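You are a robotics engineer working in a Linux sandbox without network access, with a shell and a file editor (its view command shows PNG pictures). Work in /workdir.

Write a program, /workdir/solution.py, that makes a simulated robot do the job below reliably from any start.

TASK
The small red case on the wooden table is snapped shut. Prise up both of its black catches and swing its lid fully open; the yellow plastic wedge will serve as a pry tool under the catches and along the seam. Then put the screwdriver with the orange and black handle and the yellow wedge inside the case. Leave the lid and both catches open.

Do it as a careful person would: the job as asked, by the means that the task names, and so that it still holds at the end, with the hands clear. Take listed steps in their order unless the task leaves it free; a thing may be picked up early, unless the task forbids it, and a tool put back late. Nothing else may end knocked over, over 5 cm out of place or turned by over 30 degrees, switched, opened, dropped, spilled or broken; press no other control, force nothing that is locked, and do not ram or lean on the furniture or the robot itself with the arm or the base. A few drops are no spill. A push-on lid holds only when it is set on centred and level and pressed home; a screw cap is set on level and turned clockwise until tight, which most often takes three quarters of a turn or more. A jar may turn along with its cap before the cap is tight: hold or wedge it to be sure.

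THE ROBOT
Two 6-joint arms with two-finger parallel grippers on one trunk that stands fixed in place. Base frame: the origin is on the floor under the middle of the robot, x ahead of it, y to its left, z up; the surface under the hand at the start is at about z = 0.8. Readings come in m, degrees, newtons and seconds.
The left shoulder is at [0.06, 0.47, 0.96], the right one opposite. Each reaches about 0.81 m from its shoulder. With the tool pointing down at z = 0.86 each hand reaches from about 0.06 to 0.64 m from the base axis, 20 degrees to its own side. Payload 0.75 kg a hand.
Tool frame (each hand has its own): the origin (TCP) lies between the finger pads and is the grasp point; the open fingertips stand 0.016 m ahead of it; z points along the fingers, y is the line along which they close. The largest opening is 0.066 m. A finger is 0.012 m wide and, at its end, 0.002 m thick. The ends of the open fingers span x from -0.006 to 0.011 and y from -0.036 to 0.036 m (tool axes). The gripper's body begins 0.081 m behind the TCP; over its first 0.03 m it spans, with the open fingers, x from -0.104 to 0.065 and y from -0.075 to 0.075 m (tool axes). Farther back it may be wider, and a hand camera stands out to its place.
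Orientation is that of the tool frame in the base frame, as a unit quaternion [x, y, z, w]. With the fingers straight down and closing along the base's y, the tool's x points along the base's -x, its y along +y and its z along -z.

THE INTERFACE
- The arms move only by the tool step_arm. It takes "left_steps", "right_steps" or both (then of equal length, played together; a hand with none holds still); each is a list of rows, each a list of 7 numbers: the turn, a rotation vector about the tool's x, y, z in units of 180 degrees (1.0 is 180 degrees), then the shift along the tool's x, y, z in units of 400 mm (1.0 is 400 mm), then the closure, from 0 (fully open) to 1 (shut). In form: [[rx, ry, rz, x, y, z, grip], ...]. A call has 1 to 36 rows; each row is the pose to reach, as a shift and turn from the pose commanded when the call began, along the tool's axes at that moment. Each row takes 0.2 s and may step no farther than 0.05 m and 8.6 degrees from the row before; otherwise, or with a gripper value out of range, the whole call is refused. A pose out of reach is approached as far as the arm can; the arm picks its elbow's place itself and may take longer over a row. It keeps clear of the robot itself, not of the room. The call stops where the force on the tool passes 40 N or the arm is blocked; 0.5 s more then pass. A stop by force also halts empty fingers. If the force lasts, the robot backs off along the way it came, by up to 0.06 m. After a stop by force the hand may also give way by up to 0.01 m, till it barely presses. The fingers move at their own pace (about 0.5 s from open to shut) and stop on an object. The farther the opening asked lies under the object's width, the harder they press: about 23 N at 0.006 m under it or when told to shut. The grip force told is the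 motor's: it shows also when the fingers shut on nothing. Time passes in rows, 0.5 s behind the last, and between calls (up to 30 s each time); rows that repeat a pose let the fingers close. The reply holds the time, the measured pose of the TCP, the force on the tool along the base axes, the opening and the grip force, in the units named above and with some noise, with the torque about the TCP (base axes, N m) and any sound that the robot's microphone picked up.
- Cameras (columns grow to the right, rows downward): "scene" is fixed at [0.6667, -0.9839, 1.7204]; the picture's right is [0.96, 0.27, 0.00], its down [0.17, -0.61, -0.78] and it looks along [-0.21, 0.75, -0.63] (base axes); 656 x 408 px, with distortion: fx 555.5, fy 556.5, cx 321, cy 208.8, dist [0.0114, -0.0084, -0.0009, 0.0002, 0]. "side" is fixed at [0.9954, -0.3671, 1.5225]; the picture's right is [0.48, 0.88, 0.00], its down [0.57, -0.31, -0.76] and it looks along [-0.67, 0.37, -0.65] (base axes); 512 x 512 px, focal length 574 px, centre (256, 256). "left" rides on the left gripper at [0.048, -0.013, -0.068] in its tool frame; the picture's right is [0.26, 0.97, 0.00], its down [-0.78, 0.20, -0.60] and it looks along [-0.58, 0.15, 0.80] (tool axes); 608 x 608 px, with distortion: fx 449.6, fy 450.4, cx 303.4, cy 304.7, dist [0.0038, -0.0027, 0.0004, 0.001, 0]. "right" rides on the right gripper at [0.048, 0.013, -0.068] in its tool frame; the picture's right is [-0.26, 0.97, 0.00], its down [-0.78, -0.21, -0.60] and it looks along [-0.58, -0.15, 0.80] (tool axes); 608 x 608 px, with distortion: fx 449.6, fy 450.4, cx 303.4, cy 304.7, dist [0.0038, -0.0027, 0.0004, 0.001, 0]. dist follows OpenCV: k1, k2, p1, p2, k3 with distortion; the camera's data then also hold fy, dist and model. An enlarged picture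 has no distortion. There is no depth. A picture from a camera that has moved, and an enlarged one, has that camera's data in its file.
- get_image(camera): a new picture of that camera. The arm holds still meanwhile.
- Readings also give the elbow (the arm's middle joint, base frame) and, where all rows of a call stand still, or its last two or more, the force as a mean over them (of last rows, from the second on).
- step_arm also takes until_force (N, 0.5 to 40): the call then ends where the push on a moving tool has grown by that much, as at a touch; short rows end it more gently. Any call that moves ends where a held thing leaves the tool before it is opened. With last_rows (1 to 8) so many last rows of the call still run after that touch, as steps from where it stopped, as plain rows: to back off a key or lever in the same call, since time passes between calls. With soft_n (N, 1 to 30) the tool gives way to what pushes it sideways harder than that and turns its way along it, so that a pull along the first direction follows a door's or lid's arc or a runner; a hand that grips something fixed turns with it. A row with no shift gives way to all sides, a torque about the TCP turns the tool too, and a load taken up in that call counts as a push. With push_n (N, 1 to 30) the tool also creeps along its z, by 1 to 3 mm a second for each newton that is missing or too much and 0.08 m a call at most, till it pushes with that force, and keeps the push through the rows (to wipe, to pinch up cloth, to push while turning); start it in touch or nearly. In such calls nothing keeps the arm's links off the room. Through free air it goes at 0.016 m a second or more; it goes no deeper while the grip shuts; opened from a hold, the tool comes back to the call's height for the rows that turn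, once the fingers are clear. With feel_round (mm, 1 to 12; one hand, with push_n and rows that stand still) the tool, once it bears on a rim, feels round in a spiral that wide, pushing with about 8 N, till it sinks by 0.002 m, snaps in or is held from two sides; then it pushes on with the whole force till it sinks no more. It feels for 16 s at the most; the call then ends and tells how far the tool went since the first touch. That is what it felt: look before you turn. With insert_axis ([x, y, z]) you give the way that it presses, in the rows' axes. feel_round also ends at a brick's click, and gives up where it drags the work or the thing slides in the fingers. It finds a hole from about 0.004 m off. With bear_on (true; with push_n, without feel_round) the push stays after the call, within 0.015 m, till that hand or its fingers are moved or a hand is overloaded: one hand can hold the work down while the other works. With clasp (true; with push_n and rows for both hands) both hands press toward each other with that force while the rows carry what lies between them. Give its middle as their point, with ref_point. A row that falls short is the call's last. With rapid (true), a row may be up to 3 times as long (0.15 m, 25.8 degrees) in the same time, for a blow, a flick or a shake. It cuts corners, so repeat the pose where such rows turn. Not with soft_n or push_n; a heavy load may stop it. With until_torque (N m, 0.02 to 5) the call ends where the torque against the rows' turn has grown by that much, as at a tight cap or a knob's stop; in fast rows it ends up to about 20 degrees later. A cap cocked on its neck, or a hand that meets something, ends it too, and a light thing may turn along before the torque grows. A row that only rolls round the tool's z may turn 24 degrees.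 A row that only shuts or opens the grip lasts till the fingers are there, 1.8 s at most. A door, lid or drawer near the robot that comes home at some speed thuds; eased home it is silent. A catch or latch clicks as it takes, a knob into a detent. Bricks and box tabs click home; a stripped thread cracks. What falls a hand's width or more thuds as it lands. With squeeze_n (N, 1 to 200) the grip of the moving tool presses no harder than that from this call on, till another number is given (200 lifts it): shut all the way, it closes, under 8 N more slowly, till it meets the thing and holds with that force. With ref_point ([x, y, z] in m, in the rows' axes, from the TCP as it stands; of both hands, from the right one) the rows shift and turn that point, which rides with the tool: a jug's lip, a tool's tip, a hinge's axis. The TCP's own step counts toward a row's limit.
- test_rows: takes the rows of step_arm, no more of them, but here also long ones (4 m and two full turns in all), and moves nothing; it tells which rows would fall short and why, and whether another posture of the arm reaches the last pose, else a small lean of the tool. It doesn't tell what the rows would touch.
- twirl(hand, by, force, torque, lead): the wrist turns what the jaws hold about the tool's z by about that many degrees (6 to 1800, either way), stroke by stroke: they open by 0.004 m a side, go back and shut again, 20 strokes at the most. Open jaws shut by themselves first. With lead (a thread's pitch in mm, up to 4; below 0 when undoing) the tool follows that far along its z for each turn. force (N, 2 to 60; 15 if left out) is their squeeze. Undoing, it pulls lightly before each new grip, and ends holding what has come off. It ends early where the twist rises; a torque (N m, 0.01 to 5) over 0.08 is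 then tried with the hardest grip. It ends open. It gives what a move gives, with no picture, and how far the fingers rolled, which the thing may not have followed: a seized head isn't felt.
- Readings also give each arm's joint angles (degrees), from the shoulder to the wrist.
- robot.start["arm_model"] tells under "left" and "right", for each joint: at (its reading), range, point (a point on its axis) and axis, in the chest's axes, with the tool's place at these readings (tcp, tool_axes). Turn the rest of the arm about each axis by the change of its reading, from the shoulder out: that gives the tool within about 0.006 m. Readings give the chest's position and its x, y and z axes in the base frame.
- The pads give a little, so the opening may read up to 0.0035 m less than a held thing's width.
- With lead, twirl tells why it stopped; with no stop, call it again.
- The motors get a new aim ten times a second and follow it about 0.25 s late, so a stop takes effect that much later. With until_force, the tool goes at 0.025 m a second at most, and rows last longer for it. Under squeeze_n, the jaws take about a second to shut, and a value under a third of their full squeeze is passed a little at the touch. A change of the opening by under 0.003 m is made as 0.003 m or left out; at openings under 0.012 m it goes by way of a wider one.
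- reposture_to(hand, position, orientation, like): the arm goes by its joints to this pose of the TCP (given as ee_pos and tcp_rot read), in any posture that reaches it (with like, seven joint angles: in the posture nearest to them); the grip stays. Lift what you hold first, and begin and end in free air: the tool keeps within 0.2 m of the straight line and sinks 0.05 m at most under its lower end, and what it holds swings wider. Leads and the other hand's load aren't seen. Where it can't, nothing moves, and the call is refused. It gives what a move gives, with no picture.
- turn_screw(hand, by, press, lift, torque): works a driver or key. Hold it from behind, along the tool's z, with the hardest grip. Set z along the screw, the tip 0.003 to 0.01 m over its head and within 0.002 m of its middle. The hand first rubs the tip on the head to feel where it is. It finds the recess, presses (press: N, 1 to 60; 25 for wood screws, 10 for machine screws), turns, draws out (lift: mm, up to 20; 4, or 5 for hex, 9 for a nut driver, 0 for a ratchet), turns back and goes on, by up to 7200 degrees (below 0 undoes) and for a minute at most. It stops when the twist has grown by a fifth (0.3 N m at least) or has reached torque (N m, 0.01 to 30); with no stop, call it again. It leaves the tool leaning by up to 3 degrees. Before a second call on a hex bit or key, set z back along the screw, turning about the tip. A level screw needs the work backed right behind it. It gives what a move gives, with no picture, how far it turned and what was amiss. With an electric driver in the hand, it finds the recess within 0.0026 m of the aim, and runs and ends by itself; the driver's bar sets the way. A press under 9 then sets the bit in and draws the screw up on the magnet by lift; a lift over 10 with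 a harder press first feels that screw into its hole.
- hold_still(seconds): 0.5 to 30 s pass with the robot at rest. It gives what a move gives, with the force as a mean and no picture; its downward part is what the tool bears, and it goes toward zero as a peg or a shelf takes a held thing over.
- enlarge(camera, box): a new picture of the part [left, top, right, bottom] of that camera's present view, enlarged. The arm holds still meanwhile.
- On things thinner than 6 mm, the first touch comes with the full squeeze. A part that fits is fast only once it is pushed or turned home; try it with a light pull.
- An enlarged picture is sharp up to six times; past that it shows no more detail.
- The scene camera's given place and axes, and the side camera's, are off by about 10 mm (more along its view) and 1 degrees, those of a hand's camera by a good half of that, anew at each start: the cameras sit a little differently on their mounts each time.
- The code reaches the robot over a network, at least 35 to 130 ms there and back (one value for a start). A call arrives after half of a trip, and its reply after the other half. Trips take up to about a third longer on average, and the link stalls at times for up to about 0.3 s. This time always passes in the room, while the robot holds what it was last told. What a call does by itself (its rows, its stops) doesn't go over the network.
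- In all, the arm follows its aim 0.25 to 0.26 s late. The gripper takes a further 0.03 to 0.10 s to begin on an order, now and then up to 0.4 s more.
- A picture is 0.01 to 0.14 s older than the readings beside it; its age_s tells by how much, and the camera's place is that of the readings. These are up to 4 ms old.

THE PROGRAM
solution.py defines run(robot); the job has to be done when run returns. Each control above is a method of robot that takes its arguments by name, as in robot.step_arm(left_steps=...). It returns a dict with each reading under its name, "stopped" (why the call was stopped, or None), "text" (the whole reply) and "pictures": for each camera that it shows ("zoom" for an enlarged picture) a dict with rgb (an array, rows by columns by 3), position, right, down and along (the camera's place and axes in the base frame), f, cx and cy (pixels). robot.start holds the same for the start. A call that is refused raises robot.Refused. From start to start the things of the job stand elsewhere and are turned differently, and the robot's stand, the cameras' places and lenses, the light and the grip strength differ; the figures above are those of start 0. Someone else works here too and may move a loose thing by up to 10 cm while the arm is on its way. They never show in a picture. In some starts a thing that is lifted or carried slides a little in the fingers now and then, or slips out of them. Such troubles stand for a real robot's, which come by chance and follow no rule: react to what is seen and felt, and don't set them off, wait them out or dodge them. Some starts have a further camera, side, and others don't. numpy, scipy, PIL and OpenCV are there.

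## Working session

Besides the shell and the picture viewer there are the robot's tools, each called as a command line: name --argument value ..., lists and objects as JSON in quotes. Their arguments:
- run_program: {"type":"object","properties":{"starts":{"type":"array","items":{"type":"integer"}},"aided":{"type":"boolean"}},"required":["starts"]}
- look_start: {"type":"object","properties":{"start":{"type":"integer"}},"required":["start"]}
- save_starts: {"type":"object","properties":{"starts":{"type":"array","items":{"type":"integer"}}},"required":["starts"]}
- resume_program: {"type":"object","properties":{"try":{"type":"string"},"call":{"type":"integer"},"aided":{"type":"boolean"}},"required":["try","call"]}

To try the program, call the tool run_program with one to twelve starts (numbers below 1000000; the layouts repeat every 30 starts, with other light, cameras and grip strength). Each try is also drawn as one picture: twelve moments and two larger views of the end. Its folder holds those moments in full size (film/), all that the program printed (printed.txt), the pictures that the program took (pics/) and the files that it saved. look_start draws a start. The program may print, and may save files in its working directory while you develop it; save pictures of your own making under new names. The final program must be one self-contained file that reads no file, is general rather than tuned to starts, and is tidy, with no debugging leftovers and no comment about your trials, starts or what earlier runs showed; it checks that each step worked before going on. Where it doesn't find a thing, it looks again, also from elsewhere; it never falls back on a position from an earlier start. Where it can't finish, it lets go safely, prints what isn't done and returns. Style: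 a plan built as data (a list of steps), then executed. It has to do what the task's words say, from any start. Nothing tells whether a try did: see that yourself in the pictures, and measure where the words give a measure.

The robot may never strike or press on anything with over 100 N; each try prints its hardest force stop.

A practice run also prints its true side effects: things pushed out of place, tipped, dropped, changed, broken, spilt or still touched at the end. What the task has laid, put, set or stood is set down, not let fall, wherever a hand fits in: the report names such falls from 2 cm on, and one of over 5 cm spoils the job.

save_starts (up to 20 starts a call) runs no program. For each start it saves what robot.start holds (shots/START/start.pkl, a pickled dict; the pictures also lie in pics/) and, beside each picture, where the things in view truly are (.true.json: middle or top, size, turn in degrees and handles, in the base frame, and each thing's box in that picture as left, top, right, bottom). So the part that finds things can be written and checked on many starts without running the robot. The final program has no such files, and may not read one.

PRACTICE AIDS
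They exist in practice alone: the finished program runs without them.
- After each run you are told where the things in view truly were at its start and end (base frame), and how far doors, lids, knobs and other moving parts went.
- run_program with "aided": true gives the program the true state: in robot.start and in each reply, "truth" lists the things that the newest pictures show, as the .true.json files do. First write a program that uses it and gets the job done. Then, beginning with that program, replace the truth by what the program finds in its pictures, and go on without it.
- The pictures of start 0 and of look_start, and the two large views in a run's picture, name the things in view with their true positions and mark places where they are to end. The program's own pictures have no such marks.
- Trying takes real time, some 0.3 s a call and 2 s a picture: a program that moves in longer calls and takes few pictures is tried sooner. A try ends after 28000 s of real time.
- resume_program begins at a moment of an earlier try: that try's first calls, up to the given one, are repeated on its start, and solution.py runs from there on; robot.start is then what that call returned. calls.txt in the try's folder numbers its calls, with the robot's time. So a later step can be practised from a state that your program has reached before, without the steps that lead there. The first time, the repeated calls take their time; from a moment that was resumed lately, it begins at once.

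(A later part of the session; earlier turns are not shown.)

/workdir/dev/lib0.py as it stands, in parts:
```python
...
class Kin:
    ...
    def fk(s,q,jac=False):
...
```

View /workdir/dev/a.png

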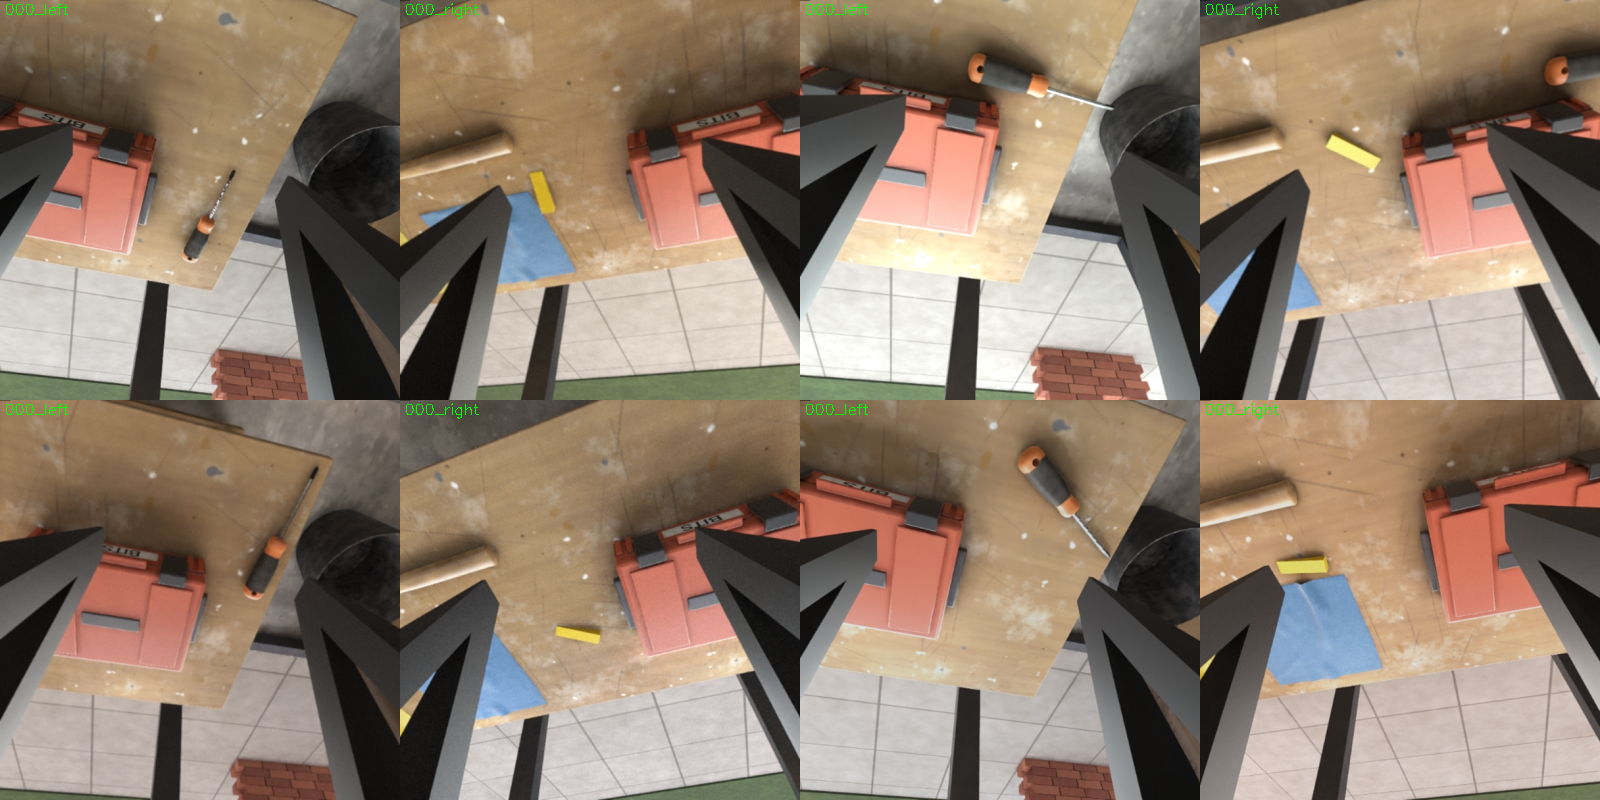

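```bash
cd /workdir; python - <<'E'
import sys; sys.path.insert(0,'dev')
from lib0 import *
import json
d=pickle.load(open('runs/010_start1/moves.pkl','rb')); K=Kin(d['start'],'right')
for e in d['D']:
    if e['tag']=='press':
        T,J=K.fk(e['q'],True)
        print(e['M'][:3,3],'lag',(e['qc']-e['q']).round(2),'F',e['F'],'m',e['m'],'JtF',(J[:3].T@e['F']).round(1))
for s in range(20):
    st=pickle.load(open(f'shots/{s}/start.pkl','rb')); th={}
    for c in st['pictures']:
        for t in json.load(open(f'shots/{s}/pics/000_{c}.true.json'))['things']: th[t['name']]=t
    w=th.get('tile wedge'); sd=th.get('cross screwdriver')
    print(s,th['bit case']['centre'][:2],'w',w['centre'][:2],w['yaw'],'sd',sd['centre'][:2],sd['yaw'],st['left_ee_pos'],st['right_ee_pos'])
E
```

```text
[ 0.472 -0.221  0.835] lag [ 0.01  0.36  0.4  -2.14  0.14  2.24] F [2.2, 3.07, 5.0] m [-0.27, 0.13, -0.21] JtF [ 0.7 -2.8 -2.9 -0.1 -1.  -0. ]
[ 0.472 -0.222  0.82 ] lag [ 0.02  0.4   0.3  -1.07  0.26  1.09] F [1.87, 2.41, 3.66] m [-0.25, 0.08, -0.26] JtF [ 0.5 -2.2 -2.3 -0.1 -0.6 -0. ]
[ 0.474 -0.22   0.819] lag [-0.08  1.5   0.31 -1.21  0.05  1.24] F [-7.96, -3.25, 14.58] m [-0.29, 0.11, -0.24] JtF [ 0.6 -5.9 -1.2 -0.1 -0.1 -0. ]
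[ 0.476 -0.218  0.819] lag [-0.05  2.74  0.2  -1.    0.15  1.19] F [-18.84, -9.94, 24.88] m [-0.33, 0.17, -0.25] JtF [ 0.6 -9.1  0.6  0.   0.5  0. ]
[ 0.478 -0.215  0.82 ] lag [0. 0. 0. 0. 0. 0.] F [2.9, 1.9, -1.3] m [0.18, 0.08, 0.11] JtF [ 0.1  0.1 -0.9 -0.1 -0.1 -0. ]
[ 0.481 -0.214  0.819] lag [0. 0. 0. 0. 0. 0.] F [-1.9, -0.8, 1.5] m [-0.29, -0.13, -0.18] JtF [ 0.1 -0.5  0.3  0.  -0.   0. ]
[ 0.484 -0.212  0.819] lag [0. 0. 0. 0. 0. 0.] F [-1.6, 0.1, 1.4] m [-0.15, -0.2, -0.14] JtF [ 0.5 -0.5  0.  -0.  -0.1 -0. ]
[ 0.486 -0.21   0.819] lag [0. 0. 0. 0. 0. 0.] F [-0.6, -2.1, 1.5] m [0.12, 0.08, 0.18] JtF [-0.7 -0.5  0.2  0.   0.3  0. ]
[ 0.487 -0.209  0.819] lag [0. 0. 0. 0. 0. 0.] F [-1.0, 1.0, 1.9] m [-0.15, -0.19, -0.25] JtF [ 0.7 -0.9 -0.5 -0.  -0.2 -0. ]
[ 0.485 -0.212  0.819] lag [-0.24  3.1   1.4   1.79 -0.25 -1.38] F [4.7, 2.54, 12.12] m [0.17, -0.25, 0.15] JtF [-0.1 -6.8 -5.9 -0.3  0.2 -0. ]
[ 0.479 -0.217  0.819] lag [-0.05  0.87  1.18  1.8   0.21 -1.78] F [11.93, 7.18, -0.54] m [0.36, -0.12, 0.3] JtF [-0.  -1.7 -5.2 -0.3 -0.9 -0. ]
[ 0.47  -0.224  0.821] lag [-0.03 -1.38  0.25  2.44  0.2  -2.59] F [11.3, 7.21, -9.5] m [0.23, -0.12, 0.21] JtF [ 0.2  2.7 -2.4 -0.1 -1.1 -0. ]
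0 [0.513, -0.02] w [0.48, -0.31] -7.0 sd [0.535, 0.223] 175.0 [0.2669, 0.1146, 1.1401] [0.2637, -0.1209, 1.1408]
1 [0.47, -0.004] w [0.38, -0.203] -136.0 sd [0.333, 0.174] 86.0 [0.2734, 0.0977, 1.1401] [0.268, -0.1111, 1.1403]
2 [0.52, 0.046] w [0.576, -0.19] 63.0 sd [0.363, 0.267] 173.0 [0.2647, 0.1185, 1.1409] [0.2826, -0.0654, 1.1401]
3 [0.47, -0.06] w [0.442, -0.394] 83.0 sd [0.336, 0.206] 59.0 [0.2836, 0.0635, 1.1399] [0.2937, -0.1984, 1.1655]
4 [0.47, -0.112] w [0.438, -0.432] 96.0 sd [0.283, 0.128] -68.0 [0.3972, 0.4706, 1.1381] [0.2862, -0.2091, 1.1415]
5 [0.47, 0.042] w [0.447, -0.154] -125.0 sd [0.509, 0.251] 15.0 [0.2934, 0.1988, 1.1415] [0.277, -0.088, 1.141]
6 [0.47, 0.008] w [0.327, -0.179] 116.0 sd [0.327, 0.207] -16.0 [0.3096, 0.1735, 1.1409] [0.2795, -0.0782, 1.1404]
7 [0.428, -0.02] w [0.271, -0.165] -37.0 sd [0.298, 0.225] -153.0 [0.2704, 0.1055, 1.1411] [0.2589, -0.1299, 1.1413]
8 [0.47, 0.008] w [0.436, -0.245] 44.0 sd [0.544, 0.256] -13.0 [0.2657, 0.1169, 1.1416] [0.274, -0.095, 1.1407]
9 [0.457, -0.02] w [0.522, -0.283] -177.0 sd [0.327, 0.238] 134.0 [0.2778, 0.0841, 1.1405] [0.3019, -0.1855, 1.1411]
10 [0.47, 0.041] w [0.466, -0.207] -77.0 sd [0.553, 0.254] -13.0 [0.2597, 0.1305, 1.1411] [0.2728, -0.0991, 1.1407]
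11 [0.52, 0.027] w [0.313, -0.158] 125.0 sd [0.47, 0.276] 170.0 [0.2633, 0.1228, 1.1404] [0.2754, -0.0931, 1.1407]
12 [0.47, 0.019] w [0.351, -0.203] 50.0 sd [0.491, 0.276] 10.0 [0.3063, 0.1803, 1.1717] [0.2777, -0.0837, 1.1408]
13 [0.511, -0.02] w [0.555, -0.199] -9.0 sd [0.436, 0.237] -142.0 [0.26, 0.1291, 1.1409] [0.2714, -0.104, 1.1621]
14 [0.47, 0.018] w [0.513, -0.233] 16.0 sd [0.33, 0.252] -158.0 [0.3088, 0.1746, 1.1625] [0.2742, -0.0964, 1.1406]
15 [0.47, -0.005] w [0.329, -0.252] 170.0 sd [0.44, 0.236] -169.0 [0.2693, 0.1078, 1.1406] [0.2754, -0.0919, 1.1406]
16 [0.521, -0.02] w [0.524, -0.202] 162.0 sd [0.605, 0.217] 162.0 [0.2687, 0.1097, 1.1402] [0.2622, -0.1241, 1.1409]
17 [0.47, 0.013] w [0.489, -0.187] -114.0 sd [0.358, 0.252] 155.0 [0.2737, 0.0977, 1.1403] [0.2717, -0.1017, 1.1402]
18 [0.518, -0.02] w [0.316, -0.258] -59.0 sd [0.338, 0.216] -134.0 [0.2687, 0.1099, 1.1412] [0.307, -0.1767, 1.1422]
19 [0.422, -0.07] w [0.254, -0.194] -163.0 sd [0.416, 0.209] -166.0 [0.3971, 0.4707, 1.1381] [0.3047, -0.1816, 1.1413]
```

```bash
mkdir -p /workdir/src && cd /workdir && cat > src/p1_geom.py <<'E'
"""Prises the red case open with the wedge and lays the screwdriver and the wedge inside.

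Lengths are in metres and angles in degrees. Poses are 4x4 matrices. Both arms are first
calibrated on the case with their own cameras, so that "world" poses are true ones and not
what the motors read.
"""
from collections import namedtuple
from itertools import product

import cv2
import numpy as np
from numpy.linalg import inv, norm
from scipy.optimize import least_squares
from scipy.spatial.transform import Rotation

X, Y, Z = np.eye(3)
TABLE = 0.8


class Trouble(Exception):
    """A step did not work."""


# ---------------------------------------------------------------- geometry

def sin(degrees):
    return np.sin(np.radians(degrees))


def cos(degrees):
    return np.cos(np.radians(degrees))


def wrap(degrees):
    return (degrees + 180) % 360 - 180


def unit(v):
    return v / (norm(v, axis=-1, keepdims=True) + 1e-12)


def shift(x=0.0, y=0.0, z=0.0):
    pose = np.eye(4)
    pose[:3, 3] = x, y, z
    return pose


def frame(rotation, position=(0, 0, 0)):
    pose = shift(*position)
    pose[:3, :3] = rotation
    return pose


def turn(axis, degrees, about=np.zeros(3)):
    """The motion that turns about an axis through a point."""
    rotation = cv2.Rodrigues(np.asarray(axis, float) * np.radians(degrees))[0]
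    return frame(rotation, about - rotation @ about)


def from_vector(v):
    """A pose from a rotation vector (radians) and a shift."""
    return frame(cv2.Rodrigues(np.asarray(v[:3], float))[0], v[3:])


def to_vector(pose):
    return np.r_[Rotation.from_matrix(pose[:3, :3]).as_rotvec(), pose[:3, 3]]


def apply(pose, points):
    return np.asarray(points, float) @ pose[:3, :3].T + pose[:3, 3]


def gap(a, b):
    """Distance and angle between two poses."""
    v = to_vector(inv(a) @ b)
    return norm(v[3:]), np.degrees(norm(v[:3]))


def between(a, b, step):
    """Poses on the straight way from a to b, without a."""
    distance, angle = gap(a, b)
    count = int(max(distance / step, angle / min(7.5, 400 * step))) + 1
    v = to_vector(inv(a) @ b)
    return [a @ from_vector(v * (i + 1) / count) for i in range(count)]


def angle_about(axis, a, b):
    """The turn about the axis that takes direction a to direction b."""
    return np.degrees(np.arctan2(axis @ np.cross(a, b), a @ b - (a @ axis) * (b @ axis)))


def heading(v):
    return np.degrees(np.arctan2(v[1], v[0]))


def on_table(x, y, yaw):
    return shift(x, y, TABLE) @ turn(Z, yaw)


def leaning(position, yaw=0.0, lean=0.0, towards=0.0):
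    """A tool pose with fingers down and its -x along yaw, then tipped to point towards a heading."""
    down = turn(Z, yaw) @ turn(Y, 180)
    return shift(*position) @ turn([sin(towards), -cos(towards), 0], lean) @ down


E
cat > src/p2_arm.py <<'E'
# ---------------------------------------------------------------- arms

class Chain:
    """Forward and inverse kinematics of one arm, whose last three axes meet in the wrist."""

    def __init__(self, start, side):
        model = start["arm_model"][side]
        chest = frame(np.transpose(start["chest axes"]), start["chest position"])
        used = [i for i, (low, high) in enumerate(model["range"]) if high > low]
        self.limits = np.array(model["range"])[used]
        self.axes = unit(np.array(model["axis"])[used] @ chest[:3, :3].T)
        self.points = apply(chest, np.array(model["point"])[used])
        axes = Rotation.from_matrix(np.transpose(model["tool_axes"])).as_matrix()
        self.tool = chest @ frame(axes, model["tcp"])
        self.tool, self.axes, self.points = self.place(-np.array(model["at"])[used])
        self.shoulder, self.elbow, self.wrist = self.points[[1, 2, 4]]
        self.wrist_in_tool = apply(inv(self.tool), self.wrist)

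    def place(self, q):
        """The tool's pose, and the joints' axes and places, at these joint angles."""
        motion, axes, points = np.eye(4), [], []
        for axis, point, angle in zip(self.axes, self.points, q):
            axes.append(motion[:3, :3] @ axis)
            points.append(apply(motion, point))
            motion = motion @ turn(axis, angle, point)
        return motion @ self.tool, np.array(axes), np.array(points)

    def pose(self, q):
        return self.place(q)[0]

    def torques(self, q, force, point):
        _, axes, points = self.place(q)
        return np.cross(axes, point - points) @ force

    def joints(self, pose):
        """The joint angles for a pose, elbow up; the arm is stretched where it is too far."""
        a = self.axes
        upper, fore = self.elbow - self.shoulder, self.wrist - self.elbow
        reach = apply(pose, self.wrist_in_tool) - self.shoulder
        q0 = angle_about(a[0], np.cross(a[1], Z), reach)
        bend = (reach @ reach - upper @ upper - fore @ fore) / (2 * norm(upper) * norm(fore))
        q2 = np.degrees(np.arccos(np.clip(bend, -1, 1))) - angle_about(a[2], upper, fore)
        q1 = angle_about(a[1], upper + apply(turn(a[2], q2), fore), apply(turn(a[0], -q0), reach))
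        rest = inv(turn(a[0], q0) @ turn(a[1], q1) @ turn(a[2], q2))[:3, :3]
        rest = rest @ pose[:3, :3] @ self.tool[:3, :3].T
        last = rest @ a[5]
        q4 = np.degrees(np.arccos(np.clip(last @ a[3], -1, 1))) - angle_about(a[4], a[3], a[5])
        q3 = angle_about(a[3], apply(turn(a[4], q4), a[5]), last)
        q5 = angle_about(a[5], a[4], (turn(a[3], q3) @ turn(a[4], q4))[:3, :3].T @ rest @ a[4])
        return np.array([q0, q1, q2, q3, q4, q5])


E
python - <<'E'
import pickle,numpy as np,time
exec(open('/workdir/src/p1_geom.py').read()+open('/workdir/src/p2_arm.py').read())
np.set_printoptions(precision=4,suppress=True,linewidth=150)
for s in(0,4):
  st=pickle.load(open(f'/workdir/shots/{s}/start.pkl','rb'))
  for h in('left','right'):
    C=Chain(st,h); M=frame(Rotation.from_quat(st[h+'_tcp_rot']).as_matrix(),st[h+'_ee_pos'])
    if s==0: print(C.axes,C.points,C.wrist_in_tool,C.tool,C.limits.T,sep='\n')
    q=C.joints(M); print(h,q,st[h+'_joint angles'],gap(C.pose(q),M))
    e=[];t=time.time()
    for i in range(200):
        q=np.random.uniform([-30,-30,20,-100,10,-170],[100,60,130,100,120,170]); e.append(gap(C.pose(C.joints(C.pose(q))),C.pose(q)))
    print(np.max(e,0),np.mean(e,0),(time.time()-t)/200)
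E
```

```text
[[ 0.      0.     -1.    ]
 [ 0.      1.      0.    ]
 [ 0.      1.      0.    ]
 [-0.     -0.     -1.    ]
 [ 0.0001  1.     -0.    ]
 [-0.0001 -0.     -1.    ]]
[[0.0599 0.4701 0.9118]
 [0.0599 0.4701 0.9599]
 [0.1194 0.4701 1.2599]
 [0.1194 0.4701 1.4599]
 [0.1193 0.4701 1.5599]
 [0.1193 0.4701 1.6647]]
[-0.      0.     -0.1998]
[[ 1.      0.001  -0.0008  0.1192]
 [-0.001   1.      0.      0.4701]
 [ 0.0008 -0.      1.      1.7597]
 [ 0.      0.      0.      1.    ]]
[[-175. -104.    2. -175. -105. -175.]
 [ 175.   70.  178.  175.  126.  175.]]
left [ 59.8288  14.3786  55.3086  -0.0582 110.9433  59.76  ] [59.8, 14.5, 0.0, 55.2, 0.0, 111.1, 59.7] (np.float64(9.77181992898703e-06), np.float64(2.324153760476578e-09))
[0.0001 0.    ] [0.0001 0.    ] 0.0008556640148162842
[[ 0.      0.      1.    ]
 [-0.      1.      0.    ]
 [-0.      1.      0.    ]
 [ 0.0001 -0.0001  1.    ]
 [-0.      1.      0.    ]
 [-0.     -0.0001  1.    ]]
[[ 0.0599 -0.4699  0.9119]
 [ 0.0599 -0.4699  0.9599]
 [ 0.1194 -0.4699  1.2599]
 [ 0.1194 -0.47    1.4599]
 [ 0.1195 -0.47    1.5599]
 [ 0.1194 -0.4699  1.6646]]
[-0.0001 -0.0001 -0.1997]
[[ 1.     -0.0009 -0.0008  0.1194]
 [ 0.0009  1.     -0.0001 -0.4699]
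 [ 0.0008  0.0001  1.      1.7596]
 [ 0.      0.      0.      1.    ]]
[[-175. -104.    2. -175. -105. -175.]
 [ 175.   70.  178.  175.  126.  175.]]
right [ 59.6521  12.7437  57.5476   0.1549 110.458   59.6546] [59.7, 12.8, 0.0, 57.6, 0.1, 110.4, 59.7] (np.float64(5.958289718166659e-05), np.float64(2.0736535799492928e-08))
[0.0003 0.    ] [0.0001 0.    ] 0.0008328437805175781
left [ -0.0844  -2.0158  77.3416  -0.0016 105.2811  -0.2424] [-0.1, -2.0, 0.0, 77.3, 0.0, 105.3, -0.2] (np.float64(1.1090224885076804e-05), np.float64(1.7959538694540542e-08))
[0.0003 0.    ] [0.0001 0.    ] 0.0008222579956054688
right [ 49.0969  -0.2237  74.5583  -0.0031 106.2715  48.9385] [49.1, -0.2, 0.0, 74.5, 0.0, 106.3, 49.0] (np.float64(1.1004112027819958e-05), np.float64(4.441611412636866e-07))
[0.0001 0.    ] [0.0001 0.    ] 0.0008138251304626464
```

```bash
cd /workdir; cat > dev/t5.py <<'E'
import pickle,numpy as np,sys
exec(open('/workdir/src/p1_geom.py').read())
L=pickle.load(open('runs/010_start1/log.pkl','rb'))
ims=[]
for p in [L[0],L[2],L[4],L[6]]:
    K=np.array([[p['f'],0,p['cx']],[0,p['fy'],p['cy']],[0,0,1.]]); im=cv2.undistort(p['rgb'],K,p['dist'])[:,:,::-1].copy()
    r=p['read']; M=frame(Rotation.from_quat(r['right_tcp_rot']).as_matrix(),r['right_ee_pos']); C=inv(M)@frame(np.array([p['right'],p['down'],p['along']]).T,p['position'])
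    C=C@from_vector(np.r_[np.radians([-.4,.1,-.2]),.0013,.0005,-.0091]); op=r['right_opening']; print(op)
    for s in(1,-1):
        P=np.array([[x,s*(op/2+y),z] for z,xs,ys in[(.016,(-.006,.006),(0,.003)),(-.05,(-.022,.022),(0,.024))] for x in xs for y in ys])
        Q=apply(inv(C),P); u=Q[:,:2]/Q[:,2:]*K[0,0]+K[:2,2]
        cv2.polylines(im,[cv2.convexHull(u.astype(np.int32))],True,(0,255,0),1)
        for v in u: cv2.circle(im,tuple(v.astype(int)),3,(255,0,0),-1)
    ims.append(im)
cv2.imwrite('dev/a.png',np.vstack([np.hstack(ims[:2]),np.hstack(ims[2:])]))
E
python dev/t5.py
```

```text
0.0659
0.04
0.0198
0.0
```

View /workdir/dev/a.png

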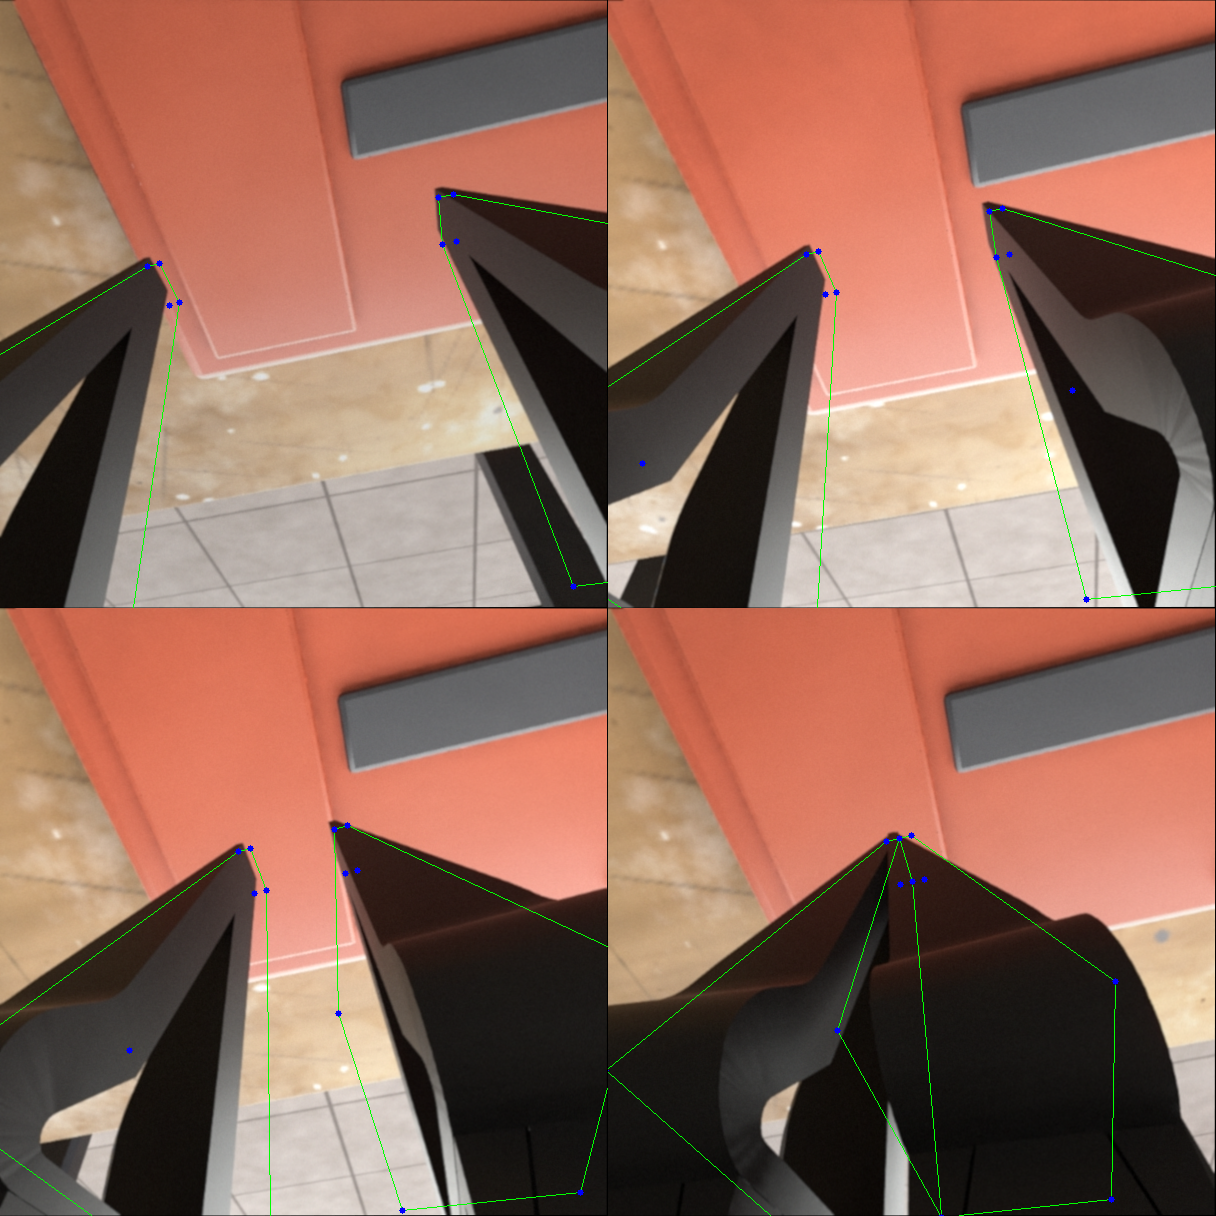

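```bash
cd /workdir; cat > dev/t6.py <<'E'
import pickle,numpy as np,json,cv2
np.set_printoptions(precision=2,suppress=True,linewidth=200)
R={}
for s in range(20):
    st=pickle.load(open(f'shots/{s}/start.pkl','rb'))
    for c,p in st['pictures'].items():
        f=cv2.GaussianBlur(p['rgb'].astype(np.float32),(0,0),.8); S=f.sum(2)+30; F=np.dstack([(f[...,0]-f[...,1])/S,(f[...,1]-f[...,2])/S,f.max(2)/255])
        for t in json.load(open(f'shots/{s}/pics/000_{c}.true.json'))['things']:
            l,tp,r,b=t['box']; P=F[max(tp,0):b,max(l,0):r].reshape(-1,3)
            if len(P)<150: continue
            k='hand' if c in('left','right') else 'fix'
            if t['name']=='tile wedge':
                o=np.argsort(-P[:,1]); R.setdefault((k,'yellow'),[]).append(np.median(P[o[:len(o)//5]],0))
                Q=F[max(tp-10,0):b+10,max(l-10,0):r+10].reshape(-1,3); Q=Q[(Q[:,1]>.03)&(Q[:,1]<.2)&(Q[:,0]>0)]; R.setdefault((k,'wood'),[]).append(np.median(Q,0))
            if t['name']=='bit case lid':
                Q=P[P[:,0]-P[:,1]>.05]
                if len(Q)>100: R.setdefault((k,'red'),[]).append(np.median(Q,0))
            if t['name']=='cross screwdriver':
                o=np.argsort(-P[:,0]-.5*P[:,1]); R.setdefault((k,'orange'),[]).append(np.median(P[o[:len(o)//25]],0))
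                o=np.argsort(P[:,2]); R.setdefault((k,'dark'),[]).append(np.median(P[o[:len(o)//25]],0))
for k in sorted(R):
    A=np.array(R[k]); print(k,len(A),*np.percentile(A,[0,10,50,90,100],axis=0).T)
E
python dev/t6.py; python - <<'E'
import json,cv2,numpy as np
ims=[]
for s in range(20):
    for t in json.load(open(f'/workdir/shots/{s}/pics/000_left.true.json'))['things']:
        if t['name']=='cross screwdriver':
            im=cv2.imread(f'/workdir/shots/{s}/pics/000_left.png'); l,tp,r,b=t['box']; c=((l+r)/2,(tp+b)/2)
            ims.append(cv2.resize(cv2.getRectSubPix(im,(230,230),c),(320,320),interpolation=cv2.INTER_CUBIC))
ims=ims[:15]
cv2.imwrite('/workdir/dev/a.png',np.vstack([np.hstack(ims[i:i+5]) for i in(0,5,10)]))
E
```

```text
Traceback (most recent call last):
  File "/workdir/dev/t6.py", line 9, in <module>
    l,tp,r,b=t['box']; P=F[max(tp,0):b,max(l,0):r].reshape(-1,3)
             ~^^^^^^^
KeyError: 'box'
Traceback (most recent call last):
  File "<stdin>", line 6, in <module>
KeyError: 'box'
```

View /workdir/dev/a.png

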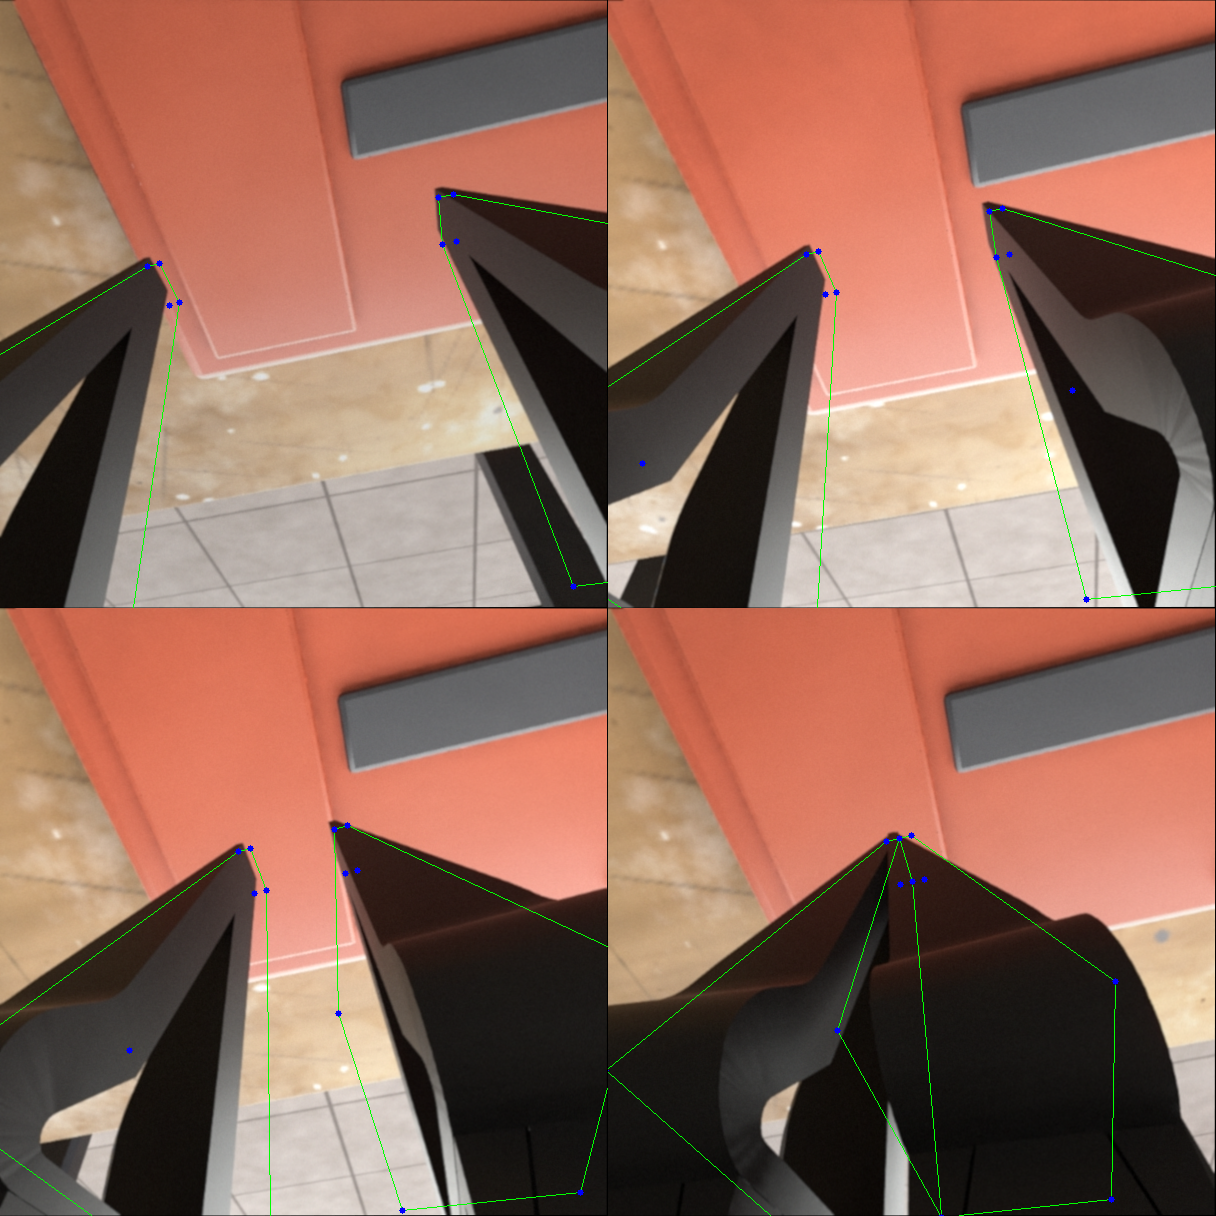

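```bash
cd /workdir; sed -i "s/            l,tp,r,b=t\['box'\]; P=/            if 'box' not in t: continue\n            l,tp,r,b=t['box']; P=/" dev/t6.py; python dev/t6.py && python - <<'E'
import json,cv2,numpy as np
ims=[]
for s in range(20):
    for t in json.load(open(f'/workdir/shots/{s}/pics/000_left.true.json'))['things']:
        if t['name']=='cross screwdriver' and 'box' in t:
            im=cv2.imread(f'/workdir/shots/{s}/pics/000_left.png'); l,tp,r,b=t['box']; c=((l+r)/2,(tp+b)/2)
            ims.append(cv2.resize(cv2.getRectSubPix(im,(230,230),c),(280,280),interpolation=cv2.INTER_CUBIC))
n=len(ims)//4*4; n=min(n,12)
cv2.imwrite('/workdir/dev/a.png',np.vstack([np.hstack(ims[i:i+4]) for i in range(0,n,4)]))
E
```

```text
('fix', 'dark') 40 [-0.    0.01  0.03  0.05  0.07] [-0.01  0.    0.03  0.04  0.06] [0.11 0.16 0.23 0.31 0.36]
('fix', 'orange') 40 [0.13 0.16 0.19 0.24 0.27] [0.06 0.07 0.11 0.12 0.13] [0.52 0.67 0.78 0.93 0.99]
('fix', 'red') 40 [0.19 0.22 0.24 0.26 0.28] [0.03 0.05 0.06 0.07 0.08] [0.6  0.73 0.83 0.92 0.98]
('fix', 'wood') 40 [0.05 0.05 0.07 0.09 0.11] [0.06 0.07 0.08 0.09 0.11] [0.49 0.58 0.71 0.82 0.89]
('fix', 'yellow') 40 [0.   0.01 0.05 0.07 0.09] [0.2  0.22 0.28 0.3  0.33] [0.8  0.82 0.94 1.   1.  ]
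('hand', 'dark') 20 [-0.    0.01  0.02  0.04  0.07] [-0.01  0.01  0.02  0.04  0.05] [0.06 0.12 0.16 0.27 0.3 ]
('hand', 'orange') 20 [0.15 0.17 0.21 0.25 0.29] [0.1  0.1  0.11 0.13 0.14] [0.47 0.53 0.62 0.81 0.91]
('hand', 'red') 38 [0.14 0.16 0.19 0.22 0.25] [0.02 0.03 0.04 0.06 0.06] [0.64 0.73 0.82 0.95 1.  ]
('hand', 'wood') 20 [0.05 0.05 0.07 0.08 0.08] [0.05 0.06 0.08 0.09 0.1 ] [0.52 0.55 0.69 0.79 0.91]
('hand', 'yellow') 20 [0.   0.02 0.06 0.11 0.14] [0.17 0.19 0.24 0.29 0.3 ] [0.48 0.53 0.85 1.   1.  ]
```

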